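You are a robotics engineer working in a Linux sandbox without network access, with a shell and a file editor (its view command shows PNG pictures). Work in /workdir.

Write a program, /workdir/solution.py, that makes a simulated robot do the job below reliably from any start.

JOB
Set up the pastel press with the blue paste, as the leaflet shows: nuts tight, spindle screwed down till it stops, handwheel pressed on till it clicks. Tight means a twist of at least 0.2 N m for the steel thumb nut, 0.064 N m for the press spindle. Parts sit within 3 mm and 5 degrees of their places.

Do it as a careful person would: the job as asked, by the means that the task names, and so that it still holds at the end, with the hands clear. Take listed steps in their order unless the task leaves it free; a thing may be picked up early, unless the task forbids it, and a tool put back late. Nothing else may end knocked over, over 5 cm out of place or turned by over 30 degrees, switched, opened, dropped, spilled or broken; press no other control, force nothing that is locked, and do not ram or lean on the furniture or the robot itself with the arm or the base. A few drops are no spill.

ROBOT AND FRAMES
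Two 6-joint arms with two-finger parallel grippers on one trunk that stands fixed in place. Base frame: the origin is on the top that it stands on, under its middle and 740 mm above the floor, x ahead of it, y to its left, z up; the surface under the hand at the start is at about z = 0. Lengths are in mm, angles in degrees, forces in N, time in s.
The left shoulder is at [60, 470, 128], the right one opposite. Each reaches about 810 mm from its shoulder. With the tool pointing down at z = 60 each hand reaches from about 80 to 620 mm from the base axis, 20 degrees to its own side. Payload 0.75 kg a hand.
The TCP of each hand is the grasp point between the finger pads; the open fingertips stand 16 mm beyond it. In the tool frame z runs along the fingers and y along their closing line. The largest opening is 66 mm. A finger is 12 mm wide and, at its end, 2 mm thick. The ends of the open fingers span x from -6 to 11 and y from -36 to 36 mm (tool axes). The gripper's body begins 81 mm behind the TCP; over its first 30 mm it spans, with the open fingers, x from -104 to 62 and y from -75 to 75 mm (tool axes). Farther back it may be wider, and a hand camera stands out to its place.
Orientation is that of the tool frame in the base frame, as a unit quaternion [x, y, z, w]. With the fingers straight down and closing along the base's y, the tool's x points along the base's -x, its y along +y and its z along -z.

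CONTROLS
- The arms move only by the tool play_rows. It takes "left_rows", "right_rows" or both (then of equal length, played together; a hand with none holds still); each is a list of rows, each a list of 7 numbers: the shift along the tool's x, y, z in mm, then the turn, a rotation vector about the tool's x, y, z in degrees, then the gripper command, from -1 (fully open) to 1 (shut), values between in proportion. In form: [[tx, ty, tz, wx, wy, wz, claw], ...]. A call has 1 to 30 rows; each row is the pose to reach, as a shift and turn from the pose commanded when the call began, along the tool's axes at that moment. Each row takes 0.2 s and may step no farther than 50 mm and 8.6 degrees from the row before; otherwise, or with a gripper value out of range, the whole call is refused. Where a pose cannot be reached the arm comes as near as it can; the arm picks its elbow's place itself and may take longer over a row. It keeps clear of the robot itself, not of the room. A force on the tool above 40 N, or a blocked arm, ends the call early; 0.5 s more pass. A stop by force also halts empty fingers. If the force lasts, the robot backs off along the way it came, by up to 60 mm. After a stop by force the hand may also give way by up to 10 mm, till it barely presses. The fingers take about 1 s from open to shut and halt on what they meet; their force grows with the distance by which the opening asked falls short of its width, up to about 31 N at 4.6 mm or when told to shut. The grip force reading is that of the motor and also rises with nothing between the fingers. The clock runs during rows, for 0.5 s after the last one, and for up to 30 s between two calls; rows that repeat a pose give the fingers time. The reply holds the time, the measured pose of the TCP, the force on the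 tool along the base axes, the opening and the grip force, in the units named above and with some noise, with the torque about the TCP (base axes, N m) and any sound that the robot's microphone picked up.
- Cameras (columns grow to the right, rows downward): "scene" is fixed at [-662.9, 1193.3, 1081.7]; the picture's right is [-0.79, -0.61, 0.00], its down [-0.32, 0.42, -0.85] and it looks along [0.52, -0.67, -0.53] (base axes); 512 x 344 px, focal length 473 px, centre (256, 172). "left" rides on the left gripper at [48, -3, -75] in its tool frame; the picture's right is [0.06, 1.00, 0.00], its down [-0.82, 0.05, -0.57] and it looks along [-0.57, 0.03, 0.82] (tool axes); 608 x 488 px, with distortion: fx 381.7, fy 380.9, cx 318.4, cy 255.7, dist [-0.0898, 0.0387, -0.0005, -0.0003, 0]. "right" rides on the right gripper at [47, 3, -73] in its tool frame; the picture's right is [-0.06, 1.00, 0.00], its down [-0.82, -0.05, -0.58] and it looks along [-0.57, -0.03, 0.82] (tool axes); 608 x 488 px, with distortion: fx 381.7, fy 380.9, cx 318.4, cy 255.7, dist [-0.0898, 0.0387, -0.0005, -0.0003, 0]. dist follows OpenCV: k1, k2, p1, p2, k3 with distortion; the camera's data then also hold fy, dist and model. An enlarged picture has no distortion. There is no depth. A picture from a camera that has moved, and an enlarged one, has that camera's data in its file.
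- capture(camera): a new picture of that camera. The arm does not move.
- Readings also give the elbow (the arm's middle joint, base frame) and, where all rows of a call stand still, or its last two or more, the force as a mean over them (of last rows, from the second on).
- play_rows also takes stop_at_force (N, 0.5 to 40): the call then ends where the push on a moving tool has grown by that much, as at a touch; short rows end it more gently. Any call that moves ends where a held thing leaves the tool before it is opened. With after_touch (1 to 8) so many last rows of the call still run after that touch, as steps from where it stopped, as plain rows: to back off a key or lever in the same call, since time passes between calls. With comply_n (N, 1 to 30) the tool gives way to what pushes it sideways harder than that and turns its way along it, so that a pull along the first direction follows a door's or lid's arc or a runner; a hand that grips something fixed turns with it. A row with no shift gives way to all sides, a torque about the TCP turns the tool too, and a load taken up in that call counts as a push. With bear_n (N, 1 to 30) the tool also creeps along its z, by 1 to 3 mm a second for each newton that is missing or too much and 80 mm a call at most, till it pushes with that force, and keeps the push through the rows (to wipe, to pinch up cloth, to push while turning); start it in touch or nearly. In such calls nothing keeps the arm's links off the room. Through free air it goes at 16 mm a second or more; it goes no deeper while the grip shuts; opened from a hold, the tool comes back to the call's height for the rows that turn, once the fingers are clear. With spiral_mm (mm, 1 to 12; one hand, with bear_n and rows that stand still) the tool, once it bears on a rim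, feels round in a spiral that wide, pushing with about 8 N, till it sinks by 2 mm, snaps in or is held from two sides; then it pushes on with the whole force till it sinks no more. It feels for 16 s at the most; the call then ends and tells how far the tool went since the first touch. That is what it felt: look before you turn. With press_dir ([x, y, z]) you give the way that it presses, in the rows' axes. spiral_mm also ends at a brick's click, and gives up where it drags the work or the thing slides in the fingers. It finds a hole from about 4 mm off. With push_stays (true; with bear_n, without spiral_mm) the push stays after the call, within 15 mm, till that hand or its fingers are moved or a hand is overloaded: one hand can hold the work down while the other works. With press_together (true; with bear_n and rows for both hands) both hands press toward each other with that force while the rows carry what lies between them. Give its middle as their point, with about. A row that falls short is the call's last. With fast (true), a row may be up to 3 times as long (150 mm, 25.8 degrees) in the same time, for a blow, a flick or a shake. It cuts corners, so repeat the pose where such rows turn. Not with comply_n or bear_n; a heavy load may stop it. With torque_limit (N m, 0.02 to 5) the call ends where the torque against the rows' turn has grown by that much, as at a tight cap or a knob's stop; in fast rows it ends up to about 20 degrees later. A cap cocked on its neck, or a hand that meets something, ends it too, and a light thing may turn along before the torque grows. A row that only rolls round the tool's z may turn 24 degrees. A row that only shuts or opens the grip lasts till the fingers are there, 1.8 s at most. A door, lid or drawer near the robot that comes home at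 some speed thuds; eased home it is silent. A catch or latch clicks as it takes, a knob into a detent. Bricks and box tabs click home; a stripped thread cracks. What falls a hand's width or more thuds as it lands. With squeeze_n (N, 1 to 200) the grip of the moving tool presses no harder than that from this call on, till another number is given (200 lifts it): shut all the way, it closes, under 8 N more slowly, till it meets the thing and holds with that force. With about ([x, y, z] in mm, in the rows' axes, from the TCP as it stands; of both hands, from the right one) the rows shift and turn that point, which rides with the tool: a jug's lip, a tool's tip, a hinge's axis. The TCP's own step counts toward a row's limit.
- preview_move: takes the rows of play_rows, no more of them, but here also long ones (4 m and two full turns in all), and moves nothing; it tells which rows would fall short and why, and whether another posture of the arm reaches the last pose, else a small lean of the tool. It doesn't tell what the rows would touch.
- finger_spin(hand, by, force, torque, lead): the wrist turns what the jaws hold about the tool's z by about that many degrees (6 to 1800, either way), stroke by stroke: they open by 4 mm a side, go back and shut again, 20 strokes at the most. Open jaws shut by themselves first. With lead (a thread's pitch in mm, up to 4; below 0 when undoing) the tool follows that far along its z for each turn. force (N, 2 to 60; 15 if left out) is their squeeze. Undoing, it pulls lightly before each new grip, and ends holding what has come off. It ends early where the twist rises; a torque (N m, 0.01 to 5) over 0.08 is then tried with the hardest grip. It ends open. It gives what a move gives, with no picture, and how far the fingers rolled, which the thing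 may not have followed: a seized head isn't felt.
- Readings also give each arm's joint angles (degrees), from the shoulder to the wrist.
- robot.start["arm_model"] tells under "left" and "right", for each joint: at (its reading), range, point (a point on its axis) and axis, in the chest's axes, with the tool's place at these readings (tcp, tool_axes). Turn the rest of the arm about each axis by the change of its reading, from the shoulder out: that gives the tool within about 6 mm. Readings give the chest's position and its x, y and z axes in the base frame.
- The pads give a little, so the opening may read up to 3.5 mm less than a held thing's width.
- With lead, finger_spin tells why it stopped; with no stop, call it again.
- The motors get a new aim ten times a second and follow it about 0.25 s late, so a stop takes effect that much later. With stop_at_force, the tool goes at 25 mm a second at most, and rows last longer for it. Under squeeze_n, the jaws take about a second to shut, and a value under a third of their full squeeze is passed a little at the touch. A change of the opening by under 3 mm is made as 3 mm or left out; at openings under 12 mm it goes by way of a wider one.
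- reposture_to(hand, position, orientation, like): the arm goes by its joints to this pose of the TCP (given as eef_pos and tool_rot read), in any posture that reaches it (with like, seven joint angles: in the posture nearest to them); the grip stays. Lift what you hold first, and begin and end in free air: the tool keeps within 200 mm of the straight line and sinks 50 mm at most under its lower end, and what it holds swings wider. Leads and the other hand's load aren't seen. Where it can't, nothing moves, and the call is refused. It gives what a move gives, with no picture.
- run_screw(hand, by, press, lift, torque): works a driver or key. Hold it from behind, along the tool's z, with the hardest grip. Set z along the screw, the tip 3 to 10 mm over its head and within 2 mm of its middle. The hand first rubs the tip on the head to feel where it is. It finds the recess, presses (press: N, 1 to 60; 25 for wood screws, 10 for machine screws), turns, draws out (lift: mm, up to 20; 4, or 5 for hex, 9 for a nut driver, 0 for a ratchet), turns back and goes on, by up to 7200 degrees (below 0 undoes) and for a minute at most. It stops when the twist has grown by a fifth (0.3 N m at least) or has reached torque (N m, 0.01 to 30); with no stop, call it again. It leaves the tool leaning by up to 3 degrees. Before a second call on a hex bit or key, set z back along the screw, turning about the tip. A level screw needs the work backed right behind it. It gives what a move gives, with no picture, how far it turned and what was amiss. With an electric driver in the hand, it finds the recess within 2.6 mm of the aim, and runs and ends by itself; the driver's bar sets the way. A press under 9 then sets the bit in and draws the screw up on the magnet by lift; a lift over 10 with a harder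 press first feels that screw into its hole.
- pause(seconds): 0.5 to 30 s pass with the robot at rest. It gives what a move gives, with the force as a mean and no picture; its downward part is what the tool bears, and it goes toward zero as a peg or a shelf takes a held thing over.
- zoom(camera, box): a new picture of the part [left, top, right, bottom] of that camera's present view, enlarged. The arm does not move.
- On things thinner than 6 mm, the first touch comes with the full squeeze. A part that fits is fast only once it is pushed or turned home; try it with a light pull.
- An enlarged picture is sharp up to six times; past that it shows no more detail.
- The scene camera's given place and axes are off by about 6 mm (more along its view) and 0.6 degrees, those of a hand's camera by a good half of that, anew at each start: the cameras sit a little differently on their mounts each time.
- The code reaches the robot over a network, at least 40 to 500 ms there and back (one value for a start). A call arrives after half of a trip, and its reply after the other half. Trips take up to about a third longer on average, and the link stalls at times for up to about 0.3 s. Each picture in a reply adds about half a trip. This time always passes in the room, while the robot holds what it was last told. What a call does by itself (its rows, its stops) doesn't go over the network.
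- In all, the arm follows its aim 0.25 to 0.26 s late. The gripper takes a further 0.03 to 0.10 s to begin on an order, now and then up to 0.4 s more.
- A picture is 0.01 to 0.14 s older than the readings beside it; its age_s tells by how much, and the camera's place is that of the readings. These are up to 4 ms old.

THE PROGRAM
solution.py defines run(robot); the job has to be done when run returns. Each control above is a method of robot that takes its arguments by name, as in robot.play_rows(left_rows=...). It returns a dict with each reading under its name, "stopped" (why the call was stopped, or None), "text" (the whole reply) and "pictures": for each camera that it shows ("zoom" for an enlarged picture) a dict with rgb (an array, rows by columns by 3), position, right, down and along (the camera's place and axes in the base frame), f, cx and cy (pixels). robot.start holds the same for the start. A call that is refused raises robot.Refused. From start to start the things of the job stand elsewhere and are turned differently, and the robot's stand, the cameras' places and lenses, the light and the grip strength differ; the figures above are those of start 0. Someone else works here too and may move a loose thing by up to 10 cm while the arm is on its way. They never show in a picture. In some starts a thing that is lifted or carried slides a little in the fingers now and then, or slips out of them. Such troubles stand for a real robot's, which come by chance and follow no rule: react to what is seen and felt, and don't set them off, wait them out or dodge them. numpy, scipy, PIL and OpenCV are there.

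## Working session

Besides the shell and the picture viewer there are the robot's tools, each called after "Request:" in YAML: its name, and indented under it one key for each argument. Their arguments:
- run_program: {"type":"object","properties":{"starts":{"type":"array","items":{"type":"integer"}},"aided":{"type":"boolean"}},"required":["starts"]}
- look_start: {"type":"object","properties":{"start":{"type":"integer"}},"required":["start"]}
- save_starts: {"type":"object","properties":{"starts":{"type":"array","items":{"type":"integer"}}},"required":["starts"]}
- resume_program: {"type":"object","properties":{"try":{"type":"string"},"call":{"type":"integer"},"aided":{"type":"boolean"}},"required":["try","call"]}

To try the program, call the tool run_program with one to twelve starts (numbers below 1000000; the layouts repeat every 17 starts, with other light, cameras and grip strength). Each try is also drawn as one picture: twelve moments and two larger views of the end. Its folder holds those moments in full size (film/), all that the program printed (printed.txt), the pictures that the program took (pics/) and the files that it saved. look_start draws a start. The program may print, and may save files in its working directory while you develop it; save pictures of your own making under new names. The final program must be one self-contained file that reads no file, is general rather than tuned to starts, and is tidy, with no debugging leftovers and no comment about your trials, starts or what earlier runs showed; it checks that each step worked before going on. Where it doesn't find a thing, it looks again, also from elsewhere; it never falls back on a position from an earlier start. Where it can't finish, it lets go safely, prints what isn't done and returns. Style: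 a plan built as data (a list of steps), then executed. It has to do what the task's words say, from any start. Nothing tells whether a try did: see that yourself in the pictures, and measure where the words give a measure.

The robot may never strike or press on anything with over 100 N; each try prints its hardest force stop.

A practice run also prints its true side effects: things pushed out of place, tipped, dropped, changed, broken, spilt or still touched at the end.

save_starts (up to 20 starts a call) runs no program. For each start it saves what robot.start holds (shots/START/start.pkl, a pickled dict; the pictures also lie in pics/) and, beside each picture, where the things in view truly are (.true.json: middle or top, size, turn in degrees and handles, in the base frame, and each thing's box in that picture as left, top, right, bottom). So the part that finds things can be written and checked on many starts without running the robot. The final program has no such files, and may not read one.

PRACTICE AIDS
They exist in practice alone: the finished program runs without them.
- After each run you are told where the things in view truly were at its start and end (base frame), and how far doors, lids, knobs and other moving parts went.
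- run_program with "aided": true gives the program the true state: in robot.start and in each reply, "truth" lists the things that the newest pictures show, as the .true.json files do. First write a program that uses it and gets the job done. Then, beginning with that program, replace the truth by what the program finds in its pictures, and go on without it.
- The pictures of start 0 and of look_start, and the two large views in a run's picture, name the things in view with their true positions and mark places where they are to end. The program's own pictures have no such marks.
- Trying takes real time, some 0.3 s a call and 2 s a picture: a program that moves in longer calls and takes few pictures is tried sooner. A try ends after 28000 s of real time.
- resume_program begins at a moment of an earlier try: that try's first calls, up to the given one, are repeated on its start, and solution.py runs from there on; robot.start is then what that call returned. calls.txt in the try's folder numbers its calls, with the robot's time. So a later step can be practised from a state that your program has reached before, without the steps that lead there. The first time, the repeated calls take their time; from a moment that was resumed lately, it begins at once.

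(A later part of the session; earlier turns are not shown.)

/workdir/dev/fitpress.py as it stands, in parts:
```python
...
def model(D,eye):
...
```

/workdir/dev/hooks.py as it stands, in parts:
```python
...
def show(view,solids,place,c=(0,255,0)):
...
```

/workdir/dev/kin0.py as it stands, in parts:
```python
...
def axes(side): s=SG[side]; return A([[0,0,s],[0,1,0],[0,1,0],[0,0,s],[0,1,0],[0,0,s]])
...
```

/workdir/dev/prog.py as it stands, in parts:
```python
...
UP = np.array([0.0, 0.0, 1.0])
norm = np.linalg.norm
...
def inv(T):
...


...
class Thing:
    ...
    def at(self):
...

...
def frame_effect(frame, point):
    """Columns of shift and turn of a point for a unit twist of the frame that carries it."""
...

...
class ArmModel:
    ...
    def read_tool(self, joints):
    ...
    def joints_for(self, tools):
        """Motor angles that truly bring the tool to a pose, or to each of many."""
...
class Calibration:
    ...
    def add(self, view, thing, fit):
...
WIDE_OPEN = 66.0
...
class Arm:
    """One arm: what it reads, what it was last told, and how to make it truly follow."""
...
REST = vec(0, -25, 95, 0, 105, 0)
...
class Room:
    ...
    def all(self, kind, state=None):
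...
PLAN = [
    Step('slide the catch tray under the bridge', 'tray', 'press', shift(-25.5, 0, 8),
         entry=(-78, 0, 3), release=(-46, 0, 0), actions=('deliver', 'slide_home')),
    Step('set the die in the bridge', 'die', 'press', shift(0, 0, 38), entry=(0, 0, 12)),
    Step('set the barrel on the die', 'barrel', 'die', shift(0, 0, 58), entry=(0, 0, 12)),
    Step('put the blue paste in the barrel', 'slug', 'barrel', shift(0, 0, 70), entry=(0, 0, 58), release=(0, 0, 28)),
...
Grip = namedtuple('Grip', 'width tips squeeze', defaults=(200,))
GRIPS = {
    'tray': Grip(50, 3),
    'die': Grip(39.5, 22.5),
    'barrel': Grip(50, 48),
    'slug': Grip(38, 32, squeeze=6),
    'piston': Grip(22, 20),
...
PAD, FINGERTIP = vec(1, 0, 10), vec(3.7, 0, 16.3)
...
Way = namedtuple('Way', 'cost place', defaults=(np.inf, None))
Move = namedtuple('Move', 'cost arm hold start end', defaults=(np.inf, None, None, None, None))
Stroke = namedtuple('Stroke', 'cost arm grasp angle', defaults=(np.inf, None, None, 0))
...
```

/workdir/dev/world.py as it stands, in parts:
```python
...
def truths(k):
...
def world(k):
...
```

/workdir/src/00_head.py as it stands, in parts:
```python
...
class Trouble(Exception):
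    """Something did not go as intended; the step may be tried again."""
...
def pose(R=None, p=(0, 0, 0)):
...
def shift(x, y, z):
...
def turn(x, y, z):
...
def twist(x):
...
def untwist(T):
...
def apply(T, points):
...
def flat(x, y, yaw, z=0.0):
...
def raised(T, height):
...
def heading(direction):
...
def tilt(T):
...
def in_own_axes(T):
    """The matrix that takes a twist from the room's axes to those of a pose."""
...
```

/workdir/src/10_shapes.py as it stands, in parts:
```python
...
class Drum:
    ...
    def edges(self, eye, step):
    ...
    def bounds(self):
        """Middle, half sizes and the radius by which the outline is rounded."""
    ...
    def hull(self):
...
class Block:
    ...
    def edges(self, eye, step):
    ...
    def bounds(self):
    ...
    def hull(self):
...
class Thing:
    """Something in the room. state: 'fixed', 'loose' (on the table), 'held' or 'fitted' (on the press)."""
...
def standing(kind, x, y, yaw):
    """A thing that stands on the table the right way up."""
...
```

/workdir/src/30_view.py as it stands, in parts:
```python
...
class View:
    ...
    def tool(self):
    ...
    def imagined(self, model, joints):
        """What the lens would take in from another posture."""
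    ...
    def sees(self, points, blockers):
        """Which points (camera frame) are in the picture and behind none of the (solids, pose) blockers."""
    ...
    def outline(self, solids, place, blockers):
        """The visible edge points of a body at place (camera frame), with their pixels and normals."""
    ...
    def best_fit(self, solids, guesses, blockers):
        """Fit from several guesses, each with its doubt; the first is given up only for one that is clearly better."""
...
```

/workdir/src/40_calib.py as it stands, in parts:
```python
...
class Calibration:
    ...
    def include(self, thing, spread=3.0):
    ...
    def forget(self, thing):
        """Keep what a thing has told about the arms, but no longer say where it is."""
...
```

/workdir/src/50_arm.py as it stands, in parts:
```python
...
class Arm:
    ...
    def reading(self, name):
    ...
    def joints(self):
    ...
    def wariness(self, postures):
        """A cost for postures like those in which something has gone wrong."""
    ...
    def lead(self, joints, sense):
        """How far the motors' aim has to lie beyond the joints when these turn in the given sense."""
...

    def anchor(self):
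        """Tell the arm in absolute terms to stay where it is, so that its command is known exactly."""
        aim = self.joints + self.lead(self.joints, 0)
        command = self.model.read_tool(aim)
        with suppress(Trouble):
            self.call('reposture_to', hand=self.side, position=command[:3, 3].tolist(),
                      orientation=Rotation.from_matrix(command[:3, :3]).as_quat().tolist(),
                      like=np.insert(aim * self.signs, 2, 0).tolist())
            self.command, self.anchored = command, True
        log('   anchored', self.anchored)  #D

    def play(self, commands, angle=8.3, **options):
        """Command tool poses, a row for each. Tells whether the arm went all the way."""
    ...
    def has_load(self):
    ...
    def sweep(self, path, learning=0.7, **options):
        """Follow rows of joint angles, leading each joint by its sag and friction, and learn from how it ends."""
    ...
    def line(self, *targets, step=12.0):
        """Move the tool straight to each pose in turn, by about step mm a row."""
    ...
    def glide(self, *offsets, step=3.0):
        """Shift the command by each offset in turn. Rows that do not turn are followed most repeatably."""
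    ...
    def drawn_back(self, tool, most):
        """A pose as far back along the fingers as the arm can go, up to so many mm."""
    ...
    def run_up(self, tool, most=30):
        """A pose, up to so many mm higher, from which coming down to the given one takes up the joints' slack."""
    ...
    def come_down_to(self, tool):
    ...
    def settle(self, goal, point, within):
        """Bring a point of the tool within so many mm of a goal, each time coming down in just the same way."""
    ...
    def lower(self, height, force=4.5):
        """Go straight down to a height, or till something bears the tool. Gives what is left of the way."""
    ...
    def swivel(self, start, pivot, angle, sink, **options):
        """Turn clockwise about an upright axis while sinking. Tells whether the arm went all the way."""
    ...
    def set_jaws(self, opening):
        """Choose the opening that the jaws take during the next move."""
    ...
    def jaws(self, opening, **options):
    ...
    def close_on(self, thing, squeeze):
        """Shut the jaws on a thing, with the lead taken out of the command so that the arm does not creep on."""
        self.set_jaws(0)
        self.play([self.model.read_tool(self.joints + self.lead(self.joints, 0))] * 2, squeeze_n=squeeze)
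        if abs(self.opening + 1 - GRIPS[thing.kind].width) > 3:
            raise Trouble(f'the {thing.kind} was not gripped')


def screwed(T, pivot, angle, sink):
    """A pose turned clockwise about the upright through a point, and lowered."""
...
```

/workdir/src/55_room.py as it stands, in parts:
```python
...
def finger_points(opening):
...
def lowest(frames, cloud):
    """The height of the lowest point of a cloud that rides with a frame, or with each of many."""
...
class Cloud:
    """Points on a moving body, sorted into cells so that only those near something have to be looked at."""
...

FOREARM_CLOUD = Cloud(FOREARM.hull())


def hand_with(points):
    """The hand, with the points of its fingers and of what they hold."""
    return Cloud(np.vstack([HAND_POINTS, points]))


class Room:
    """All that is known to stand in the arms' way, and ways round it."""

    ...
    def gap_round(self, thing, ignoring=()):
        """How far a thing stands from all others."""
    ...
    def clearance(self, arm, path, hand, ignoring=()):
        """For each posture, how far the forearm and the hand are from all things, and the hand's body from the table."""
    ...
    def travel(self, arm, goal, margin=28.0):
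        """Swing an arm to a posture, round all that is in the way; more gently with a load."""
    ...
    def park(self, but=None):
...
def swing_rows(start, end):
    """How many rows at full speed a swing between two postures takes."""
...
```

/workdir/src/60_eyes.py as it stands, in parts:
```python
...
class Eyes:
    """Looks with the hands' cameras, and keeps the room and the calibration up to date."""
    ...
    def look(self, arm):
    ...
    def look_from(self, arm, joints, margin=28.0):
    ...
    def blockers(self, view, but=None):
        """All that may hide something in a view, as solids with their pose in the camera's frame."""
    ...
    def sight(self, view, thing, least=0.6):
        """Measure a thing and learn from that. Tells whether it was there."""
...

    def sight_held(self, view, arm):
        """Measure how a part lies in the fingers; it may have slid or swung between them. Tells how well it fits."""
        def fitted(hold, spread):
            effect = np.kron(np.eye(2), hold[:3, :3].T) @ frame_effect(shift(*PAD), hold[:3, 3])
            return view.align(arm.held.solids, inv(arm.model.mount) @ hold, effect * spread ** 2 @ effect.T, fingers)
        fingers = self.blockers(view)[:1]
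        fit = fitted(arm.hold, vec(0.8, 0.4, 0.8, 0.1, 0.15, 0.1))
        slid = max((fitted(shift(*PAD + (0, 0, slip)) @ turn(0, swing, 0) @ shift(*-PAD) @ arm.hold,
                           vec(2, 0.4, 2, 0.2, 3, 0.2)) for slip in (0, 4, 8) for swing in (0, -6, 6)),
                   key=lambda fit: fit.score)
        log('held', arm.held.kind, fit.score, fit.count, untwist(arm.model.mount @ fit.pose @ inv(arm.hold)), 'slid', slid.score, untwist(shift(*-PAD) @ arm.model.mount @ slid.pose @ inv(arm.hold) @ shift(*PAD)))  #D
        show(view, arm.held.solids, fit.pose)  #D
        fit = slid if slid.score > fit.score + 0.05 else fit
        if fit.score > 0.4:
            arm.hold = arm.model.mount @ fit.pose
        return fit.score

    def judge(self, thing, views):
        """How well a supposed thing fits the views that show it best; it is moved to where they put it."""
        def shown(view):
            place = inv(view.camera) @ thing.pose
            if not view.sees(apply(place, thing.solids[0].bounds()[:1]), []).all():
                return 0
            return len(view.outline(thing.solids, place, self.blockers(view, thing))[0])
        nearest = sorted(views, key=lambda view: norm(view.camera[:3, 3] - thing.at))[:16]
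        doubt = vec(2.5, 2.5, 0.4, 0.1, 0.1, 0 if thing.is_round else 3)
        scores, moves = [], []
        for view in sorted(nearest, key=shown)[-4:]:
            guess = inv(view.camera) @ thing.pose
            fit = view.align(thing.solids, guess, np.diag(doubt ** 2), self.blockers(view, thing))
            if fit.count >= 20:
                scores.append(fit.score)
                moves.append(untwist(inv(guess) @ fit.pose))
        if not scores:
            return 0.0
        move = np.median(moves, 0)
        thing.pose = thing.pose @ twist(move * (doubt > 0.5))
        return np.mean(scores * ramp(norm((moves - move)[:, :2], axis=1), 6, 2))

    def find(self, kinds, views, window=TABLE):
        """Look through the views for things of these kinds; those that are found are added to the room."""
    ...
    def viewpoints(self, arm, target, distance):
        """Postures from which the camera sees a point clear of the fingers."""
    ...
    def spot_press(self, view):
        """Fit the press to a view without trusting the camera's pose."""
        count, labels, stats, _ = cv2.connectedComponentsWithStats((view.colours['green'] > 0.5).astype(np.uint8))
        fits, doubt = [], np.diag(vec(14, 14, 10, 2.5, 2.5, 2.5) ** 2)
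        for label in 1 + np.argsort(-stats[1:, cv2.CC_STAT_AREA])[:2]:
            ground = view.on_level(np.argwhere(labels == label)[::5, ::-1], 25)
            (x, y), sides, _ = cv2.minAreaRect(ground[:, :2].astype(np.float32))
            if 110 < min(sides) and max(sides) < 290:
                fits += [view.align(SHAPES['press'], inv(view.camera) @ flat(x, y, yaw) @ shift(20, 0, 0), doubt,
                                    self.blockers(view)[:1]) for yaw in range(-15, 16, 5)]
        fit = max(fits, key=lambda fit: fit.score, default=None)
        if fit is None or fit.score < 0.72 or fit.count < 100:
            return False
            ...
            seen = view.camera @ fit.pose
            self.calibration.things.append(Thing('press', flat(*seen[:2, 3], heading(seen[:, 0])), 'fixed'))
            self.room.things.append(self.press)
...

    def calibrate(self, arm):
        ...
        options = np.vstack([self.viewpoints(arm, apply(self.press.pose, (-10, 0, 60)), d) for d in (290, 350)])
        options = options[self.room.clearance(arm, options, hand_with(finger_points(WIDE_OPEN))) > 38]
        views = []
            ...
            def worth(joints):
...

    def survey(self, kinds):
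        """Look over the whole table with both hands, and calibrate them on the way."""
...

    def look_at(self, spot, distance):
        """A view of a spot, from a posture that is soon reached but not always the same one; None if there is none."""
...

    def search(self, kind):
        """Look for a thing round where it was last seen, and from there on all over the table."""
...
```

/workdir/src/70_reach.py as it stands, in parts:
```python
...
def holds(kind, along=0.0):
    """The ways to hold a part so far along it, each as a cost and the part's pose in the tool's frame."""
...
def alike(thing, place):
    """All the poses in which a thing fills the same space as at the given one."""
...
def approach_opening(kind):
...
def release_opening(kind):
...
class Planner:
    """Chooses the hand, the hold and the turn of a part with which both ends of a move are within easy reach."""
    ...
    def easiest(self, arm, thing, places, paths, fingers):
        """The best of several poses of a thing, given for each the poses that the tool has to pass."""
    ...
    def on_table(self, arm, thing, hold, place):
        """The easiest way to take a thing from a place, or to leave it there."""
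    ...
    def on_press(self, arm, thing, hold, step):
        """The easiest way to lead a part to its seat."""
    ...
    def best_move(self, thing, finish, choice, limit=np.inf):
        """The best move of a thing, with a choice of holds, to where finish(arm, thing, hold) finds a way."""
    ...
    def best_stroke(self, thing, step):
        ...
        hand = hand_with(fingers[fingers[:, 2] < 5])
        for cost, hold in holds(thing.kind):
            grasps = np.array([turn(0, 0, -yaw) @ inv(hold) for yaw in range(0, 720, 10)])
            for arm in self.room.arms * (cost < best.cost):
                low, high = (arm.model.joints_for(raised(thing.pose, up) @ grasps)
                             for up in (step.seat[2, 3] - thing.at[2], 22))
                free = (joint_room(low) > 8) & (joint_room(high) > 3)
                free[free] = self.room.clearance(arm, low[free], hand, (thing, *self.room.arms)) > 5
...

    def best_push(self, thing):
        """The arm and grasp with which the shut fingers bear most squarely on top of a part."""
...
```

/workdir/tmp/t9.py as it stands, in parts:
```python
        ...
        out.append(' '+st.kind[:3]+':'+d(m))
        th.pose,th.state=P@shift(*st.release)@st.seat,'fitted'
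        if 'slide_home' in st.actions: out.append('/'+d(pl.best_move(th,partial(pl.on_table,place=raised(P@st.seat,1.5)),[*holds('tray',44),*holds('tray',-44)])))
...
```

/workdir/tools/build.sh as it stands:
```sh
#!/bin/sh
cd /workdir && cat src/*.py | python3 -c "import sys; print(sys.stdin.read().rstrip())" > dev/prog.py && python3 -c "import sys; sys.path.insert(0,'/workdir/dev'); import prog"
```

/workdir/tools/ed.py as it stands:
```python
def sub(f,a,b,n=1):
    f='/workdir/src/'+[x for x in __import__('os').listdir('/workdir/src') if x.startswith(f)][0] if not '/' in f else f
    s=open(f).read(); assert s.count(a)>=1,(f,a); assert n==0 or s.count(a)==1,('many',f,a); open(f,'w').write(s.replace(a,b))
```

```bash
cd /workdir && python3 - <<'E'
import sys; sys.path.insert(0,'tools')
from ed import sub
sub('50','''        """Shut the jaws on a thing, with the lead taken out of the command so that the arm does not creep on."""
        self.set_jaws(0)
        self.play([self.model.read_tool(self.joints + self.lead(self.joints, 0))] * 2, squeeze_n=squeeze)
''','''        self.jaws(0, squeeze_n=squeeze)
''')
sub('50','''    def anchor(self):''','''    def relax(self):
        """Take the lead out of the command, so that the arm does not creep on."""
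        self.play([self.model.read_tool(self.joints + self.lead(self.joints, 0))])

    def anchor(self):''')
s=open('src/60_eyes.py').read()
a=s.index("    def sight_held("); b=s.index("    def judge(")
s=s[:a]+'''    def sight_held(self, view, arm):
        """Measure how a part lies in the fingers; it may have slid or swung between them."""
        def guess(slip, swing, spread):
            hold = shift(*PAD + (0, 0, slip)) @ turn(0, swing, 0) @ shift(*-PAD) @ arm.hold
            effect = in_own_axes(hold) @ frame_effect(shift(*PAD), hold[:3, 3]) * spread
            return inv(arm.model.mount) @ hold, effect @ effect.T

        for widest in (6, 48):
            guesses = [guess(slip, swing, (2, 0.4, 2, 0.4, 3, 0.4))
                       for slip in (0, 4, 8) for swing in range(-widest, widest + 1, 6)]
            fit = view.best_fit(arm.held.solids, [guess(0, 0, (0.8, 0.4, 0.8, 0.3, 0.3, 0.3))] + guesses,
                                self.blockers(view)[:1])
            log('held', arm.held.kind, fit.score, fit.count, untwist(shift(*-PAD) @ arm.model.mount @ fit.pose @ inv(arm.hold) @ shift(*PAD)))  #D
            show(view, arm.held.solids, fit.pose)  #D
            if fit.score > (0.62 if widest < 10 else 0.5):
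                arm.hold = arm.model.mount @ fit.pose
                return
        raise Trouble(f'it cannot be seen how the {arm.held.kind} is held')

    def shown(self, view, thing):
        """How many points of a thing's outline a view takes in."""
        return len(view.outline(thing.solids, inv(view.camera) @ thing.pose, self.blockers(view, thing))[0])

    def locate(self, thing, others):
        """The pose of a thing as seen, if need be from several sides: near its supposed one, or one of the others."""
        view = self.look(min(self.arms, key=lambda arm: norm(arm.tool[:3, 3] - thing.at)))
        narrow, wide = (np.diag((vec(*spread) * (1, 1, 1, 1, 1, not thing.is_round)) ** 2)
                        for spread in ((1.5, 1.5, 1.5, 1, 1, 2), (3, 3, 3, 5, 5, 4)))
        for attempt in range(4):
            if attempt:
                view = self.look_at(apply(thing.pose, thing.solids[0].bounds()[0]), 150 + 40 * attempt,
                                    lambda arm, joints: self.shown(view.imagined(arm.model, joints), thing) / 2) or view
            back = inv(view.camera)
            guesses = [(back @ thing.pose, narrow)] + [(back @ place, wide) for place in others]
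            fit = view.best_fit(thing.solids, guesses, self.blockers(view, thing))
            blur = np.sqrt(np.linalg.inv(fit.weight + np.eye(6) / 2).diagonal()[:3].max())
            log('locate', thing.kind, fit.score, fit.count, blur, untwist(inv(thing.pose) @ view.camera @ fit.pose)); show(view, thing.solids, fit.pose); log(None, thing, self.press)  #D
            if fit.score > 0.55 and fit.count >= 25 and blur < 1.2:
                return view.camera @ fit.pose
        return None

'''+s[b:]
open('src/60_eyes.py','w').write(s)
sub('60','''        def shown(view):
            place = inv(view.camera) @ thing.pose
            if not view.sees(apply(place, thing.solids[0].bounds()[:1]), []).all():
                return 0
            return len(view.outline(thing.solids, place, self.blockers(view, thing))[0])
''','''        def shown(view):
            middle = apply(inv(view.camera) @ thing.pose, thing.solids[0].bounds()[:1])
            return self.shown(view, thing) if view.sees(middle, []).all() else 0

''')
sub('60','''            self.calibration.things.append(Thing('press', flat(*seen[:2, 3], heading(seen[:, 0])), 'fixed'))''','''            self.calibration.include(Thing('press', flat(*seen[:2, 3], heading(seen[:, 0])), 'fixed'), spread=300)''')
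s=open('src/60_eyes.py').read()
a=s.index("    def look_at("); b=s.index("    def search(")
s=s[:a]+'''    def look_at(self, spot, distance, worth=lambda arm, joints: 0):
        """A view of a spot, from a posture that is soon reached but not always the same one; None if there is none."""
        for arm in sorted(self.arms, key=lambda arm: norm(spot - SHOULDERS[arm.side]) + 0.3 * norm(spot - arm.tool[:3, 3])):
            options, here = self.viewpoints(arm, spot, distance), arm.joints
            options = options[self.room.clearance(arm, options, OPEN_HAND, self.arms) > 30]
            if len(options):
                costs = [swing_rows(here, joints) + self.chance.uniform(0, 12) - worth(arm, joints) for joints in options]
                self.room.park(but=arm)
                arm.set_jaws(WIDE_OPEN)
                return self.look_from(arm, options[np.argmin(costs + arm.wariness(options))])
        return None

'''+s[b:]
s=s.replace("hand_with(finger_points(WIDE_OPEN))","OPEN_HAND")
open('src/60_eyes.py','w').write(s)
sub('55','''FOREARM_CLOUD = Cloud(FOREARM.hull())


def hand_with(points):
    """The hand, with the points of its fingers and of what they hold."""
    return Cloud(np.vstack([HAND_POINTS, points]))
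''','''def hand_with(points):
    """The hand, with the points of its fingers and of what they hold."""
    return Cloud(np.vstack([HAND_POINTS, points]))


FOREARM_CLOUD, OPEN_HAND = Cloud(FOREARM.hull()), hand_with(finger_points(WIDE_OPEN))
''')
E
```

```text
(no output)
```

```bash
cd /workdir && python3 - <<'E'
import sys; sys.path.insert(0,'tools')
from ed import sub
sub('65',"entry=(-78, 0, 3)","entry=(-78, 0, 4)")
sub('65',"release=(0, 0, 28))","release=(0, 0, 33))")
sub('65',"'nut': Grip(26.5, 3.5)","'nut': Grip(26.5, 5)")
sub('65','''# tight: the least twist in N m. aim: the twist to try for, which leaves a margin.
Thread = namedtuple('Thread', 'pitch tight aim')
THREADS = {'nut': Thread(1.25, 0.2, 0.3), 'spindle': Thread(1.75, 0.064, 0.16)}''','''# tight: the least twist in N m. nudge: the largest turn between two readings of the twist.
Thread = namedtuple('Thread', 'pitch tight nudge')
THREADS = {'nut': Thread(1.25, 0.2, 15), 'spindle': Thread(1.75, 0.064, 10)}''')
sub('70',"@ (0.04, 0.04, 0.01)\n","@ (0.04, 0.04, 0.01)\n        costs += arm.wariness(joints[:, 0])\n")
sub('70','''                length = 0
                for i in range(1, len(grasps)):
                    length = length + 1 if free[i - 1:i + 1].all() and abs(low[i] - low[i - 1]).max() < 25 else 0
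                    if length >= 5 and cost + 400 / length < best.cost:
                        best = Stroke(cost + 400 / length, arm, grasps[i - length], 10 * length)
''','''                length, wary = 0, cost + arm.wariness(low).max() / 3
                for i in range(1, len(grasps)):
                    length = length + 1 if free[i - 1:i + 1].all() and abs(low[i] - low[i - 1]).max() < 25 else 0
                    if length >= 5 and wary + 400 / length < best.cost:
                        best = Stroke(wary + 400 / length, arm, grasps[i - length], 10 * length)
''')
sub('70','''    def best_stroke(self''','''    def free_spots(self, thing):
        """Copies of a thing that stand on free parts of the table, those nearest to the press first."""
        press = self.room.all('press')[0].at
        grid = sorted(((x, y) for x in range(120, 500, 45) for y in range(-315, 316, 45)), key=lambda xy: norm(xy - press[:2]))
        for x, y in grid:
            for yaw in (0,) if thing.is_round else (0, 90):
                spot = standing(thing.kind, x, y, yaw)
                if self.room.gap_round(spot, (thing,)) > 30:
                    yield spot

    def aside(self, thing, finish, first_move):
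        """The move, as first_move(finish) finds it, that brings a thing to a spot from which it can be finished."""
        moves = []
        for spot in self.free_spots(thing):
            move = first_move(partial(self.on_table, place=spot.pose))
            if move.arm:
                moves.append(move._replace(cost=move.cost + self.best_move(spot, finish, holds(thing.kind), 150).cost))
                if min(move.cost for move in moves) < 50 + 3 * len(moves):
                    break
        return min(moves, key=lambda move: move.cost, default=Move())

    def best_stroke(self''')
E
cat > src/80_work.py <<'E'
# ---------------------------------------------------------------- doing the work

ATTEMPTS = 10
AIMS = ((0, 0), (0, 0), (0, 1.5), (0, -1.5), (1.5, 0), (-1.5, 0), (0, 3), (0, -3))
LAST_TURN, TWIST_PER_DEGREE, TWIST_DOUBT = 120.0, 0.013, 0.075


class Fitter:
    """Carries out the steps of the plan."""

    def __init__(self, robot):
        readings = dict(robot.start)
        self.arms = [Arm(side, robot, readings) for side in ('left', 'right')]
        self.room = Room(self.arms)
        self.eyes = Eyes(self.arms, self.room)
        self.planner = Planner(self.room)
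        self.part, self.setbacks = None, 0

    def carry_out(self, step):
        """Do a step's actions in turn and check each; after trouble, go on from how things are found to stand."""
        self.part = None
        for attempt in range(ATTEMPTS):
            try:
                if attempt:
                    self.back_off(step)
                delivered = self.has_worked(step, 'deliver')
                for action in step.actions[delivered:]:
                    log('ACTION', action, step.kind, self.arms[0].readings['clock'])  #D
                    getattr(self, action)(step)
                    if not self.has_worked(step, action):
                        raise Trouble(f'the {step.kind} does not sit as it should')
                return
            except Trouble as trouble:
                log('TROUBLE', trouble)  #D
                print(f'While trying to {step.title}: {trouble}.')
                self.setbacks += 1
        raise Trouble(f'it was not possible to {step.title}')

    def seat(self, step):
        """Where a step's part is to end."""
        return pose(self.eyes.press.pose[:3, :3], self.room.all(step.onto)[0].at * (1, 1, 0)) @ step.seat

    def beside(self, place, offset):
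        """A pose moved along the press's axes."""
        return shift(*self.eyes.press.pose[:3, :3] @ offset) @ place

    def has_worked(self, step, action):
        """Look whether the part is where an action should have left it, and note where it is."""
        part = self.part
        if part is None or part.state != 'fitted':
            return False
        seat = pose(part.pose[:3, :3], self.seat(step)[:3, 3])
        others = [self.beside(seat, offset) for offset in np.linspace(0, step.entry, 2 + int(norm(step.entry) / 4))]
        last_leg = np.linspace(seat, self.beside(seat, np.multiply(step.release, 1.2)), 30)[:, :3, 3]
        seen, under_way = None, False
        for view, fit in islice(self.eyes.locate(part, others), 2):
            seen = view.camera @ fit.pose
            offset = (seen - seat)[:3, 3]
            angle = tilt(seen) if part.is_round else norm(untwist(inv(seat) @ seen)[3:])
            seated = norm(offset[:2]) < 2.8 and abs(offset[2]) < 2.8 and angle < 4.5
            nearest = last_leg[norm(last_leg - seen[:3, 3], axis=1).argmin()]
            under_way = len(step.actions) > 1 and norm(nearest - seen[:3, 3]) < 5 and angle < 8
            if under_way and norm(nearest - part.at) > 1.5:
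                self.eyes.move(part, pose(seat[:3, :3], nearest))
            if seated or under_way and action != step.actions[-1]:
                self.eyes.calibration.add(view, part, fit)
                return True
        if seen is None:
            self.eyes.lose(part)
        elif not under_way:
            self.eyes.move(part, seen)
            part.state = 'loose'
        return False

    def back_off(self, step):
        """After trouble: note what has been dropped, and lift the working hand clear."""
        for arm in self.arms:
            if arm.held and not arm.has_load():
                part, arm.held = arm.held, None
                part.pose = arm.tool @ arm.hold
                if part is self.part and norm((part.pose - self.seat(step))[:2, 3]) < 8:
                    self.note_delivery(step, self.seat(step))
                else:
                    self.eyes.lose(part)
            if not arm.held and arm.claw == 1:
                arm.jaws(arm.opening + 10)
            if abs(arm.joints - REST).max() > 8:
                arm.mishaps = np.vstack([arm.mishaps, arm.joints])
                arm.sweep(np.linspace(arm.joints, arm.model.joints_for(arm.run_up(arm.tool)), 6)[1:])

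    def stand_back(self):
        """Put down what is still held, and take the hands clear."""
        for arm in self.arms:
            if arm.held:
                self.put_down(arm, lambda *_: Way(0))
        self.room.park()

    # ---- handling

    def confirm(self, arm, thing):
        """Look at a thing again and learn where just it is."""
        if not self.eyes.sight(self.eyes.look(arm), thing, 0.5):
            if thing.state == 'loose':
                self.eyes.lose(thing)
            raise Trouble(f'the {thing.kind} is not where it was')

    def reach(self, arm, thing, grasp):
        """Bring the open fingers round a thing, looking at it on the way; grasp is the tool's pose in its frame."""
        points = hull(thing.solids)
        widest = apply(thing.pose, points[abs(apply(inv(grasp), points)[:, 1]) > GRIPS[thing.kind].width / 2 - 3])
        above = widest[:, 2].max() - lowest(thing.pose @ grasp, finger_points(0)) + 5
        self.room.park(but=arm)
        arm.set_jaws(approach_opening(thing.kind))
        self.room.travel(arm, arm.model.joints_for(arm.drawn_back(thing.pose @ grasp, 90)))
        self.confirm(arm, thing)
        arm.come_down_to(raised(thing.pose @ grasp, above))
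        self.confirm(arm, thing)
        arm.settle(apply(raised(thing.pose @ grasp, above), PAD), PAD, 1.0)
        if arm.lower((thing.pose @ grasp)[2, 3]) > 3.5:
            raise Trouble(f'the fingers do not get round the {thing.kind}')
        arm.relax()

    def grip(self, move, thing):
        """Take hold of a thing as a move asks. Gives the hold that has come of it."""
        arm, grasp = move.arm, inv(thing.pose) @ move.start @ inv(move.hold)
        log('GRIP', thing.kind, arm.side, 'cost', move.cost, 'lean', 180 - tilt(move.hold), thing.at)  #D
        self.reach(arm, thing, grasp)
        log('reached', apply(inv(arm.tool) @ thing.pose @ grasp, PAD) - PAD)  #D
        arm.close_on(thing, GRIPS[thing.kind].squeeze)
        miss = apply(inv(arm.tool) @ thing.pose @ grasp, PAD) - PAD
        log('gripped', miss, arm.opening, arm.reading('finger_force'), arm.reading('force'))  #D
        return shift(*miss * (1, 0, 1)) @ move.hold

    def pick_up(self, move, thing):
        arm, hold = move.arm, self.grip(move, thing)
        self.eyes.calibration.forget(thing)
        arm.held, arm.hold, thing.state, self.setbacks = thing, hold, 'held', 0
        arm.line(raised(arm.tool, 45), step=10)

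    def let_go(self, arm, thing):
        """Open the fingers and draw them back."""
        arm.held = None
        arm.relax()
        arm.jaws(max(release_opening(thing.kind), arm.opening))
        arm.line(arm.drawn_back(arm.tool, 45), step=8)

    def set_down(self, arm, place):
        """Leave the held thing on the table."""
        thing, tool = arm.held, place @ inv(arm.hold)
        self.room.travel(arm, arm.model.joints_for(arm.run_up(tool, 55)))
        arm.line(raised(tool, 12))
        arm.lower(tool[2, 3] - 1)
        thing.pose, thing.state = shift(*((arm.tool @ arm.hold) - place)[:2, 3], 0) @ place, 'loose'
        self.let_go(arm, thing)

    def put_down(self, arm, finish):
        """Leave the held thing, as it is held, on a spot from which it can be finished."""
        def as_held(there):
            way = there(arm, arm.held, arm.hold)
            return Move(way.cost, arm, end=way.place) if way.cost < np.inf else Move()

        move = self.planner.aside(arm.held, finish, as_held)
        if move.arm is None:
            raise Trouble(f'there is no place to put the {arm.held.kind} down')
        self.set_down(arm, move.end)

    def fetch(self, step):
        """Get hold of a part for a step, so that it can be led to its seat. Gives the arm that holds it."""
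        finish = partial(self.planner.on_press, step=step)
        for arm in self.arms:
            if arm.held and self.setbacks < 3 and finish(arm, arm.held, arm.hold).cost < np.inf:
                return arm
            if arm.held:
                self.put_down(arm, finish)
        for _ in range(3):
            if not self.room.all(step.kind, 'loose'):
                self.eyes.search(step.kind)
            move, thing = min(((self.planner.best_move(thing, finish, holds(step.kind)), thing)
                               for thing in self.room.all(step.kind, 'loose')), key=lambda entry: entry[0].cost)
            if move.arm:
                self.pick_up(move, thing)
                return move.arm
            move = self.planner.aside(thing, finish, lambda there: self.planner.best_move(thing, there, holds(step.kind)))
            if move.arm is None:
                break
            log('RELAY', move.cost, move.end[:3, 3])  #D
            self.pick_up(move, thing)
            self.set_down(move.arm, move.end)
        raise Trouble(f'the {step.kind} is out of reach')

    def hover(self, arm, step, aim):
        """Carry the held part to just above its entry, or as far beside it as aim says. Gives its pose in the seat."""
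        def seat():
            return pose(way.place[:3, :3], self.seat(step)[:3, 3])

        way, above = self.planner.on_press(arm, arm.held, arm.hold, step), np.add(step.entry, (*aim, 4))
        if way.place is None:
            raise Trouble(f'the {step.kind} cannot be fitted as it is held')
        self.room.travel(arm, arm.model.joints_for(arm.run_up(self.beside(seat(), above) @ inv(arm.hold), 42.5)))
        for _ in range(5):
            view, hold = self.eyes.look(arm), arm.hold
            self.eyes.sight_held(view, arm)
            if tilt(inv(hold) @ arm.hold) > 5:
                raise Trouble(f'the {step.kind} has swung in the fingers')
            for thing in dict.fromkeys([self.eyes.press, self.room.all(step.onto)[0]]):
                self.eyes.sight(view, thing)
            goal = self.beside(seat(), above)
            miss = untwist(inv(goal) @ arm.tool @ arm.hold)
            log('hover', miss); log(None, Thing(step.kind, arm.tool @ arm.hold), self.eyes.press)  #D
            if norm(miss[:2]) < 0.9 and -3 < miss[2] < 7 and norm(miss[3:]) < 1.2:
                return seat()
            if norm(miss[:3]) > 7 or norm(miss[3:]) > 0.8:
                arm.come_down_to(goal @ inv(arm.hold))
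            arm.settle(goal[:3, 3], arm.hold[:3, 3], 0.5)
        raise Trouble(f'the {step.kind} cannot be lined up')

    def note_delivery(self, step, seat):
        """Note where the part comes to rest once it is let go: in its seat, unless that takes another action."""
        self.part.pose, self.part.state = self.beside(seat, step.release) if step.actions[1:] else seat, 'fitted'

    # ---- the actions that the plan names

    def deliver(self, step):
        """Bring the step's part to the press and leave it at its release."""
        arm = self.fetch(step)
        self.part = arm.held
        for aim in AIMS:
            seat = self.hover(arm, step, aim)
            release = self.beside(seat, step.release) @ inv(arm.hold)
            if step.entry[:2] != step.release[:2]:
                arm.line(raised(release, step.entry[2] + 3), step=6)
            gap = arm.lower(release[2, 3])
            log('lowered', gap, aim, (arm.tool @ arm.hold - release @ arm.hold)[:3, 3])  #D
            if gap < 3:
                self.note_delivery(step, seat)
                return self.let_go(arm, self.part)
            arm.line(raised(arm.tool, step.entry[2] - step.release[2] - gap + 15), step=5)
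        raise Trouble(f'the {step.kind} does not go in')

    def slide_home(self, step):
        """Take the part by its outer end and slide it along the press's plate, up to its stop."""
        part, forward = self.part, self.eyes.press.pose[:3, 0]
        move = self.planner.best_move(part, partial(self.planner.on_table, place=raised(self.seat(step), 1.5)),
                                      [*holds(step.kind, 44), *holds(step.kind, -44)])
        if move.arm is None:
            raise Trouble(f'the end of the {step.kind} is out of reach')
        arm, hold = move.arm, self.grip(move, part)
        seat = pose(move.end[:3, :3], self.seat(step)[:3, 3])
        arm.line(self.beside(seat, (-3, 0, 0)) @ inv(hold), step=6)
        free = arm.reading('force') @ forward
        for _ in range(6):
            log('   slide', (arm.tool @ hold - seat)[:3, 3], arm.reading('force'))  #D
            if arm.reading('force') @ forward < free - 5 or not arm.glide(2.5 * forward):
                break
        self.eyes.move(part, seat)
        self.let_go(arm, part)

    def screw_down(self, step):
        """Turn the part stroke by stroke, the last of its way by small nudges, till its twist says that it is tight."""
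        part, thread, stroke = self.part, THREADS[step.kind], self.planner.best_stroke(self.part, step)
        if stroke.arm is None:
            raise Trouble(f'no hand can turn the {step.kind}')
        log('STROKE', stroke.arm.side, stroke.angle, 180 - tilt(stroke.grasp))  #D
        arm, idle_twists, runs_freely = stroke.arm, [0.03], True
        self.reach(arm, part, stroke.grasp)
        while (left := 360 * (part.at[2] - step.seat[2, 3]) / thread.pitch) > -720:
            start = part.pose
            arm.close_on(part, GRIPS[step.kind].squeeze)
            if runs_freely and left > LAST_TURN + 30:
                runs_freely = self.wind(stroke, thread, min(stroke.angle, left - LAST_TURN), torque_limit=0.3)
                idle_twists += [arm.twist] * runs_freely
            elif self.tighten(stroke, thread, np.median(idle_twists)):
                self.eyes.move(part, raised(part.pose, step.seat[2, 3] - part.at[2]))
                return self.let_go(arm, part)
            else:
                runs_freely = True
            self.turn_back(stroke, start)
        raise Trouble(f'the {step.kind} turns without getting tight')

    def wind(self, stroke, thread, angle, **options):
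        """Screw the gripped part on by an angle. Tells whether it went all the way."""
        arm, part, start = stroke.arm, self.part, self.part.pose @ stroke.grasp
        whole = arm.swivel(start, part.at, angle, angle * thread.pitch / 360, **options)
        angle = angle if whole else turned(start, arm.tool)
        log('   wind', angle, arm.twist, arm.opening, arm.reading('force'), apply(arm.tool, PAD) - apply(start, PAD), part.at[2])  #D
        if abs(arm.opening + 1 - GRIPS[part.kind].width) > 3:
            raise Trouble(f'the fingers came off the {part.kind}')
        if not whole and 'torque' not in str(arm.readings['stopped']):
            raise Trouble(f'the {arm.side} hand was stopped while turning')
        self.eyes.move(part, screwed(part.pose, part.at, angle, angle * thread.pitch / 360))
        return whole

    def tighten(self, stroke, thread, idle_twist):
        """Nudge the gripped part round for one stroke at most. Tells whether it has got tight beyond doubt."""
        left, twists = stroke.angle, [0.0]
        while left > 3:
            wanted = (thread.tight + TWIST_DOUBT - twists[-1]) / TWIST_PER_DEGREE
            angle = min(max(wanted, 2.5), thread.nudge, left)
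            self.wind(stroke, thread, angle)
            left, twists = left - angle, twists + [stroke.arm.twist - idle_twist]
            if any(np.mean(twists[-count:]) > thread.tight + TWIST_DOUBT / np.sqrt(count) for count in (2, 3, 4, 6, 9)):
                return True
        return False

    def turn_back(self, stroke, start):
        """Open the fingers and bring them to the stroke's start; if they have strayed, by reaching anew."""
        arm, part, end = stroke.arm, self.part, self.part.pose @ stroke.grasp
        stray = apply(arm.tool, PAD) - apply(end, PAD)
        self.eyes.move(part, pose(start[:3, :3], part.at))
        arm.jaws(GRIPS[part.kind].width + 14)
        if not arm.anchored or norm(stray[:2]) > 3.5 or abs(stray[2]) > 3:
            self.let_go(arm, part)
            self.reach(arm, part, stroke.grasp)
        elif not arm.swivel(end, part.at, -turned(start @ stroke.grasp, end), 0):
            raise Trouble(f'the {arm.side} hand was stopped while turning')

    def press_home(self, step):
        """Bear on the middle of the part with the shut fingers till it is heard to click."""
        part, move = self.part, self.planner.best_push(self.part)
        if move.start is None:
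            raise Trouble(f'no hand can press on the {step.kind}')
        arm, touch = move.arm, move.start @ inv(move.hold)
        log('PUSH', arm.side, move.cost, 180 - tilt(touch))  #D
        self.room.park(but=arm)
        self.room.travel(arm, arm.model.joints_for(arm.run_up(raised(touch, 8))))
        arm.jaws(0, squeeze_n=200)
        arm.come_down_to(raised(touch, 6))
        arm.settle(apply(raised(touch, 6), FINGERTIP), FINGERTIP, 1.0)
        for _ in range(16):
            if arm.clicks or norm(arm.reading('force')) > 36 or not arm.glide(-5 * UP):
                break
            log('   push', arm.tool[:3, 3] - touch[:3, 3], arm.reading('force'))  #D
        arm.line(arm.run_up(touch), step=6)
        arm.jaws(WIDE_OPEN)
        if not any(arm.clicks for arm in self.arms):
            raise Trouble(f'the {step.kind} did not click')
        self.eyes.move(part, raised(part.pose, step.seat[2, 3] - part.at[2]))


def run(robot):
    fitter, to_do = Fitter(robot), list(PLAN)
    try:
        fitter.eyes.survey(['holder'] + [step.kind for step in PLAN])
        while to_do:
            fitter.carry_out(to_do[0])
            print(f'Done: {to_do.pop(0).title}.')
    except Trouble as trouble:
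        print(f'Stopped because {trouble}. Not done: {"; ".join(step.title for step in to_do)}.')
        with suppress(Trouble):
            fitter.back_off(to_do[0])
    for _ in range(3):
        with suppress(Trouble):
            return fitter.stand_back()
    print('The hands could not be taken clear.')
E
python3 - <<'E'
import sys; sys.path.insert(0,'/workdir/tools')
from ed import sub
sub('00',"from functools import lru_cache, partial\n","from functools import lru_cache, partial\nfrom itertools import islice\n")
sub('50','''def camera_pose(picture):''','''def turned(start, end):
    """How far a tool has turned clockwise about the upright, up to nearly a whole turn."""
    return (heading(start[:, 1]) - heading(end[:, 1]) + 10) % 360 - 10


def camera_pose(picture):''')
sub('60','''        """The pose of a thing as seen, if need be from several sides: near its supposed one, or one of the others."""''','''        """Views from several sides that show a thing near its supposed pose or one of the others, each with its fit."""''')
sub('60','''                return view.camera @ fit.pose
        return None
''','''                yield view, fit
''')
sub('60','''    def lose(self, thing):''','''    def move(self, thing, place):
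        """Note that a thing has come to another place."""
        self.calibration.forget(thing)
        thing.pose = place

    def lose(self, thing):''')
E
sh tools/build.sh; python3 tmp/t9.py 14; python3 --version
```

```text
Python 3.13.15Traceback (most recent call last):
  File "/workdir/tmp/t9.py", line 16, in <module>
    if 'screw_down' in st.actions: s=pl.best_stroke(th,st); out.append('/--' if s.arm is None else '/%s%d:%d'%(s.arm.side[0],round(180-tilt(s.grasp)),s.angle))
                                     ~~~~~~~~~~~~~~^^^^^^^
  File "/workdir/dev/prog.py", line 1551, in best_stroke
    for arm in self.room.arms * (cost < best.cost):
               ~~~~~~~~~~~~~~~^~~~~~~~~~~~~~~~~~~~
TypeError: can't multiply sequence by non-int of type 'numpy.bool'
```

```bash
cd /workdir && python3 - <<'E'
import sys; sys.path.insert(0,'/workdir/tools')
from ed import sub
sub('70','''        for cost, hold in holds(thing.kind):
            grasps = np.array([turn(0, 0, -yaw) @ inv(hold) for yaw in range(0, 720, 10)])
            for arm in self.room.arms * (cost < best.cost):
''','''        for cost, hold in holds(thing.kind):
            if cost >= best.cost:
                break
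            grasps = np.array([turn(0, 0, -yaw) @ inv(hold) for yaw in range(0, 720, 10)])
            for arm in self.room.arms:
''')
sub('/workdir/tmp/t9.py',"        th.pose,th.state=P@shift","""        if m.arm is None:
            fin=partial(pl.on_press,step=st); m=pl.aside(th,fin,lambda there:pl.best_move(th,there,holds(st.kind))); out.append('>'+d(m)+str(m.end[:2,3] if m.arm else ''))
        th.pose,th.state=P@shift""")
E
sh tools/build.sh; python3 tmp/t9.py 14; cat solution.py
```

```text
14 (360, -100)  tra:l32 c79/r0 c40 die:r0 c20 bar:l-58 c76 slu:l32 c30 pis:l-45 c39 yok:-->-- nut:r0 c0/r0:310 nut:r-10 c6/r10:170 spi:r0 c1/r0:260 han:r0 c2/r0 c32 29.2s
import sys; sys.path.insert(0,'/workdir/dev')
from devrun import full
def run(robot): full(robot)
```

```bash
cd /workdir && cat > tmp/u2.py <<'E'
import sys; sys.path.insert(0,'dev')
from world import *
class A(Arm):
    joints=property(lambda s:s.q); opening=property(lambda s:s.w)
arms,room=world(14); pl=Planner(room)
for a in arms: a.__class__=A; a.q=REST; a.w=66
print(truths(14))
th=room.all('yoke')[0]; st=PLAN[5]
for c,h in holds('yoke'):
    print(c,[(round(pl.on_table(a,th,h,th.pose).cost,1),round(pl.on_press(a,th,h,st).cost,1)) for a in arms])
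print([s.at[:2] for s in pl.free_spots(th)])
E
python3 tmp/u2.py
```

```text
[('tray', 293.0, 88.0, 80.0), ('die', 183.0, 30.0, 151.0), ('barrel', 402.0, 318.0, -8.0), ('slug', 421.0, 167.0, -92.0), ('piston', 288.0, 233.0, -126.0), ('yoke', 546.0, -136.0, 115.0), ('nut', 587.0, -328.0, 39.0), ('handwheel', 433.0, -421.0, -143.0), ('leaflet', 596.0, 322.0, -89.0), ('spindle', 184.0, -102.0, -157.0), ('nut', 444.0, -284.0, 178.0)]
0.0 [(inf, inf), (inf, np.float64(1.0))]
5.0 [(inf, inf), (inf, np.float64(4.0))]
5.0 [(inf, inf), (inf, np.float64(0.8))]
10.0 [(inf, inf), (inf, np.float64(2.2))]
10.0 [(inf, inf), (inf, np.float64(1.4))]
16.0 [(inf, inf), (inf, np.float64(3.0))]
16.0 [(inf, inf), (inf, np.float64(2.4))]
22.5 [(inf, np.float64(3.6)), (inf, np.float64(3.9))]
22.5 [(inf, np.float64(2.7)), (inf, np.float64(3.7))]
29.0 [(inf, np.float64(4.9)), (inf, np.float64(4.7))]
29.0 [(inf, np.float64(4.4)), (inf, np.float64(4.8))]
[array([480., -90.]), array([ 480., -135.]), array([480., -45.]), array([480.,   0.]), array([480.,  45.]), array([ 210., -225.]), array([165., -45.]), array([ 165., -180.]), array([ 210., -270.]), array([ 165., -225.]), array([ 165., -225.]), array([ 255., -315.]), array([120., -90.]), array([ 120., -135.]), array([ 120., -180.]), array([ 120., -180.]), array([ 165., -270.]), array([ 165., -270.]), array([ 210., -315.]), array([ 120., -225.]), array([ 120., -225.]), array([ 165., -315.]), array([ 120., -270.]), array([ 120., -270.]), array([ 120., -315.]), array([120., 135.]), array([120., 135.]), array([165., 180.]), array([165., 180.]), array([210., 225.]), array([120., 180.]), array([120., 180.]), array([165., 225.]), array([210., 270.]), array([120., 225.]), array([120., 225.]), array([165., 270.]), array([165., 270.]), array([255., 315.]), array([120.,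 270.]), array([120., 270.]), array([210., 315.]), array([210., 315.]), array([165., 315.]), array([120., 315.])]
```

```bash
cd /workdir && cat >> tmp/u2.py <<'E'
P=room.all('press')[0].pose
print(pl.best_move(th,partial(pl.on_press,step=st),holds('yoke')).cost)
for s in PLAN[:5]:
    t=room.all(s.kind)[0]; t.pose=P@s.seat; t.state='fitted'
for c,h in holds('yoke'):
    print(c,[(round(pl.on_table(a,th,h,th.pose).cost,1),round(pl.on_press(a,th,h,st).cost,1)) for a in arms])
E
python3 tmp/u2.py | tail -12
```

```text
inf
0.0 [(inf, inf), (inf, np.float64(1.0))]
5.0 [(inf, inf), (inf, np.float64(4.0))]
5.0 [(inf, inf), (inf, np.float64(0.8))]
10.0 [(inf, inf), (inf, np.float64(2.2))]
10.0 [(inf, inf), (inf, np.float64(1.4))]
16.0 [(inf, inf), (inf, np.float64(3.0))]
16.0 [(inf, inf), (inf, np.float64(2.4))]
22.5 [(inf, np.float64(3.6)), (inf, np.float64(3.9))]
22.5 [(inf, np.float64(2.7)), (inf, np.float64(3.7))]
29.0 [(inf, np.float64(4.9)), (inf, np.float64(4.7))]
29.0 [(inf, np.float64(4.4)), (inf, np.float64(4.8))]
```

```bash
cd /workdir && python3 - <<'E'
import sys; sys.path.insert(0,'/workdir/tools')
from ed import sub
sub('70','''def approach_opening(kind):''','''def rocked(thing, place, angle):
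    """The pose of a long thing that is tipped about one of its long lower edges."""
    edge = shift(0, -np.sign(angle) * GRIPS[thing.kind].width / 2, 0)
    return place @ edge @ turn(angle, 0, 0) @ inv(edge)


def approach_opening(kind):''')
sub('70',"def easiest(self, arm, thing, places, paths, fingers):","def easiest(self, arm, thing, places, paths, fingers, extra_costs=0):")
sub('70',"costs += arm.wariness(joints[:, 0])","costs += arm.wariness(joints[:, 0]) + extra_costs")
sub('70','''    def on_table(self, arm, thing, hold, place):
        """The easiest way to take a thing from a place, or to leave it there."""
        places = alike(thing, place)
''','''    def on_table(self, arm, thing, hold, place, rocks=(0,)):
        """The easiest way to take a thing from a place, or to leave it there; the jaws may rock it by some angles."""
        places = np.vstack([alike(thing, rocked(thing, place, angle)) for angle in rocks])
''')
sub('70',"        return self.easiest(arm, thing, places, paths, finger_points(approach_opening(thing.kind)))","""        return self.easiest(arm, thing, places, paths, finger_points(approach_opening(thing.kind)),
                            5 * np.abs(rocks).repeat(len(places) // len(rocks)))""")
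sub('70','''        best = Move(limit)
''','''        best, rocks = Move(limit), (0,) if thing.is_round else (0, 6, -6, 12, -12, 20, -20)
''')
sub('70',"self.on_table(arm, thing, hold, thing.pose) if","self.on_table(arm, thing, hold, thing.pose, rocks) if")
E
sh tools/build.sh; python3 tmp/t9.py 14 5 6
```

```text
14 (360, -100)  tra:r10 c48/r0 c40 die:r0 c20 bar:l-58 c76 slu:l32 c30 pis:l-45 c39 yok:r0 c32 nut:r0 c0/r0:310 nut:r-10 c6/r10:170 spi:r0 c1/r0:260 han:r0 c2/r0 c32 4.7s
5 (310, 0)  tra:l20 c18/l0 c40 die:l0 c20 bar:r10 c23 slu:l-10 c6 pis:l-10 c6 yok:r20 c37 nut:r-10 c5/r0:260 nut:l0 c0/l0:260 spi:r-20 c11/l20:130 han:l-20 c10/l-20 c57 5.4s
6 (360, 100)  tra:l0 c6/l0 c40 die:l0 c20 bar:l10 c13 slu:l20 c19 pis:l0 c1 yok:r-45 c28 nut:l-10 c6/l10:170 nut:l0 c0/l0:310 spi:r45 c27/l0:260 han:l-32 c18/l0 c32 3.8s
```

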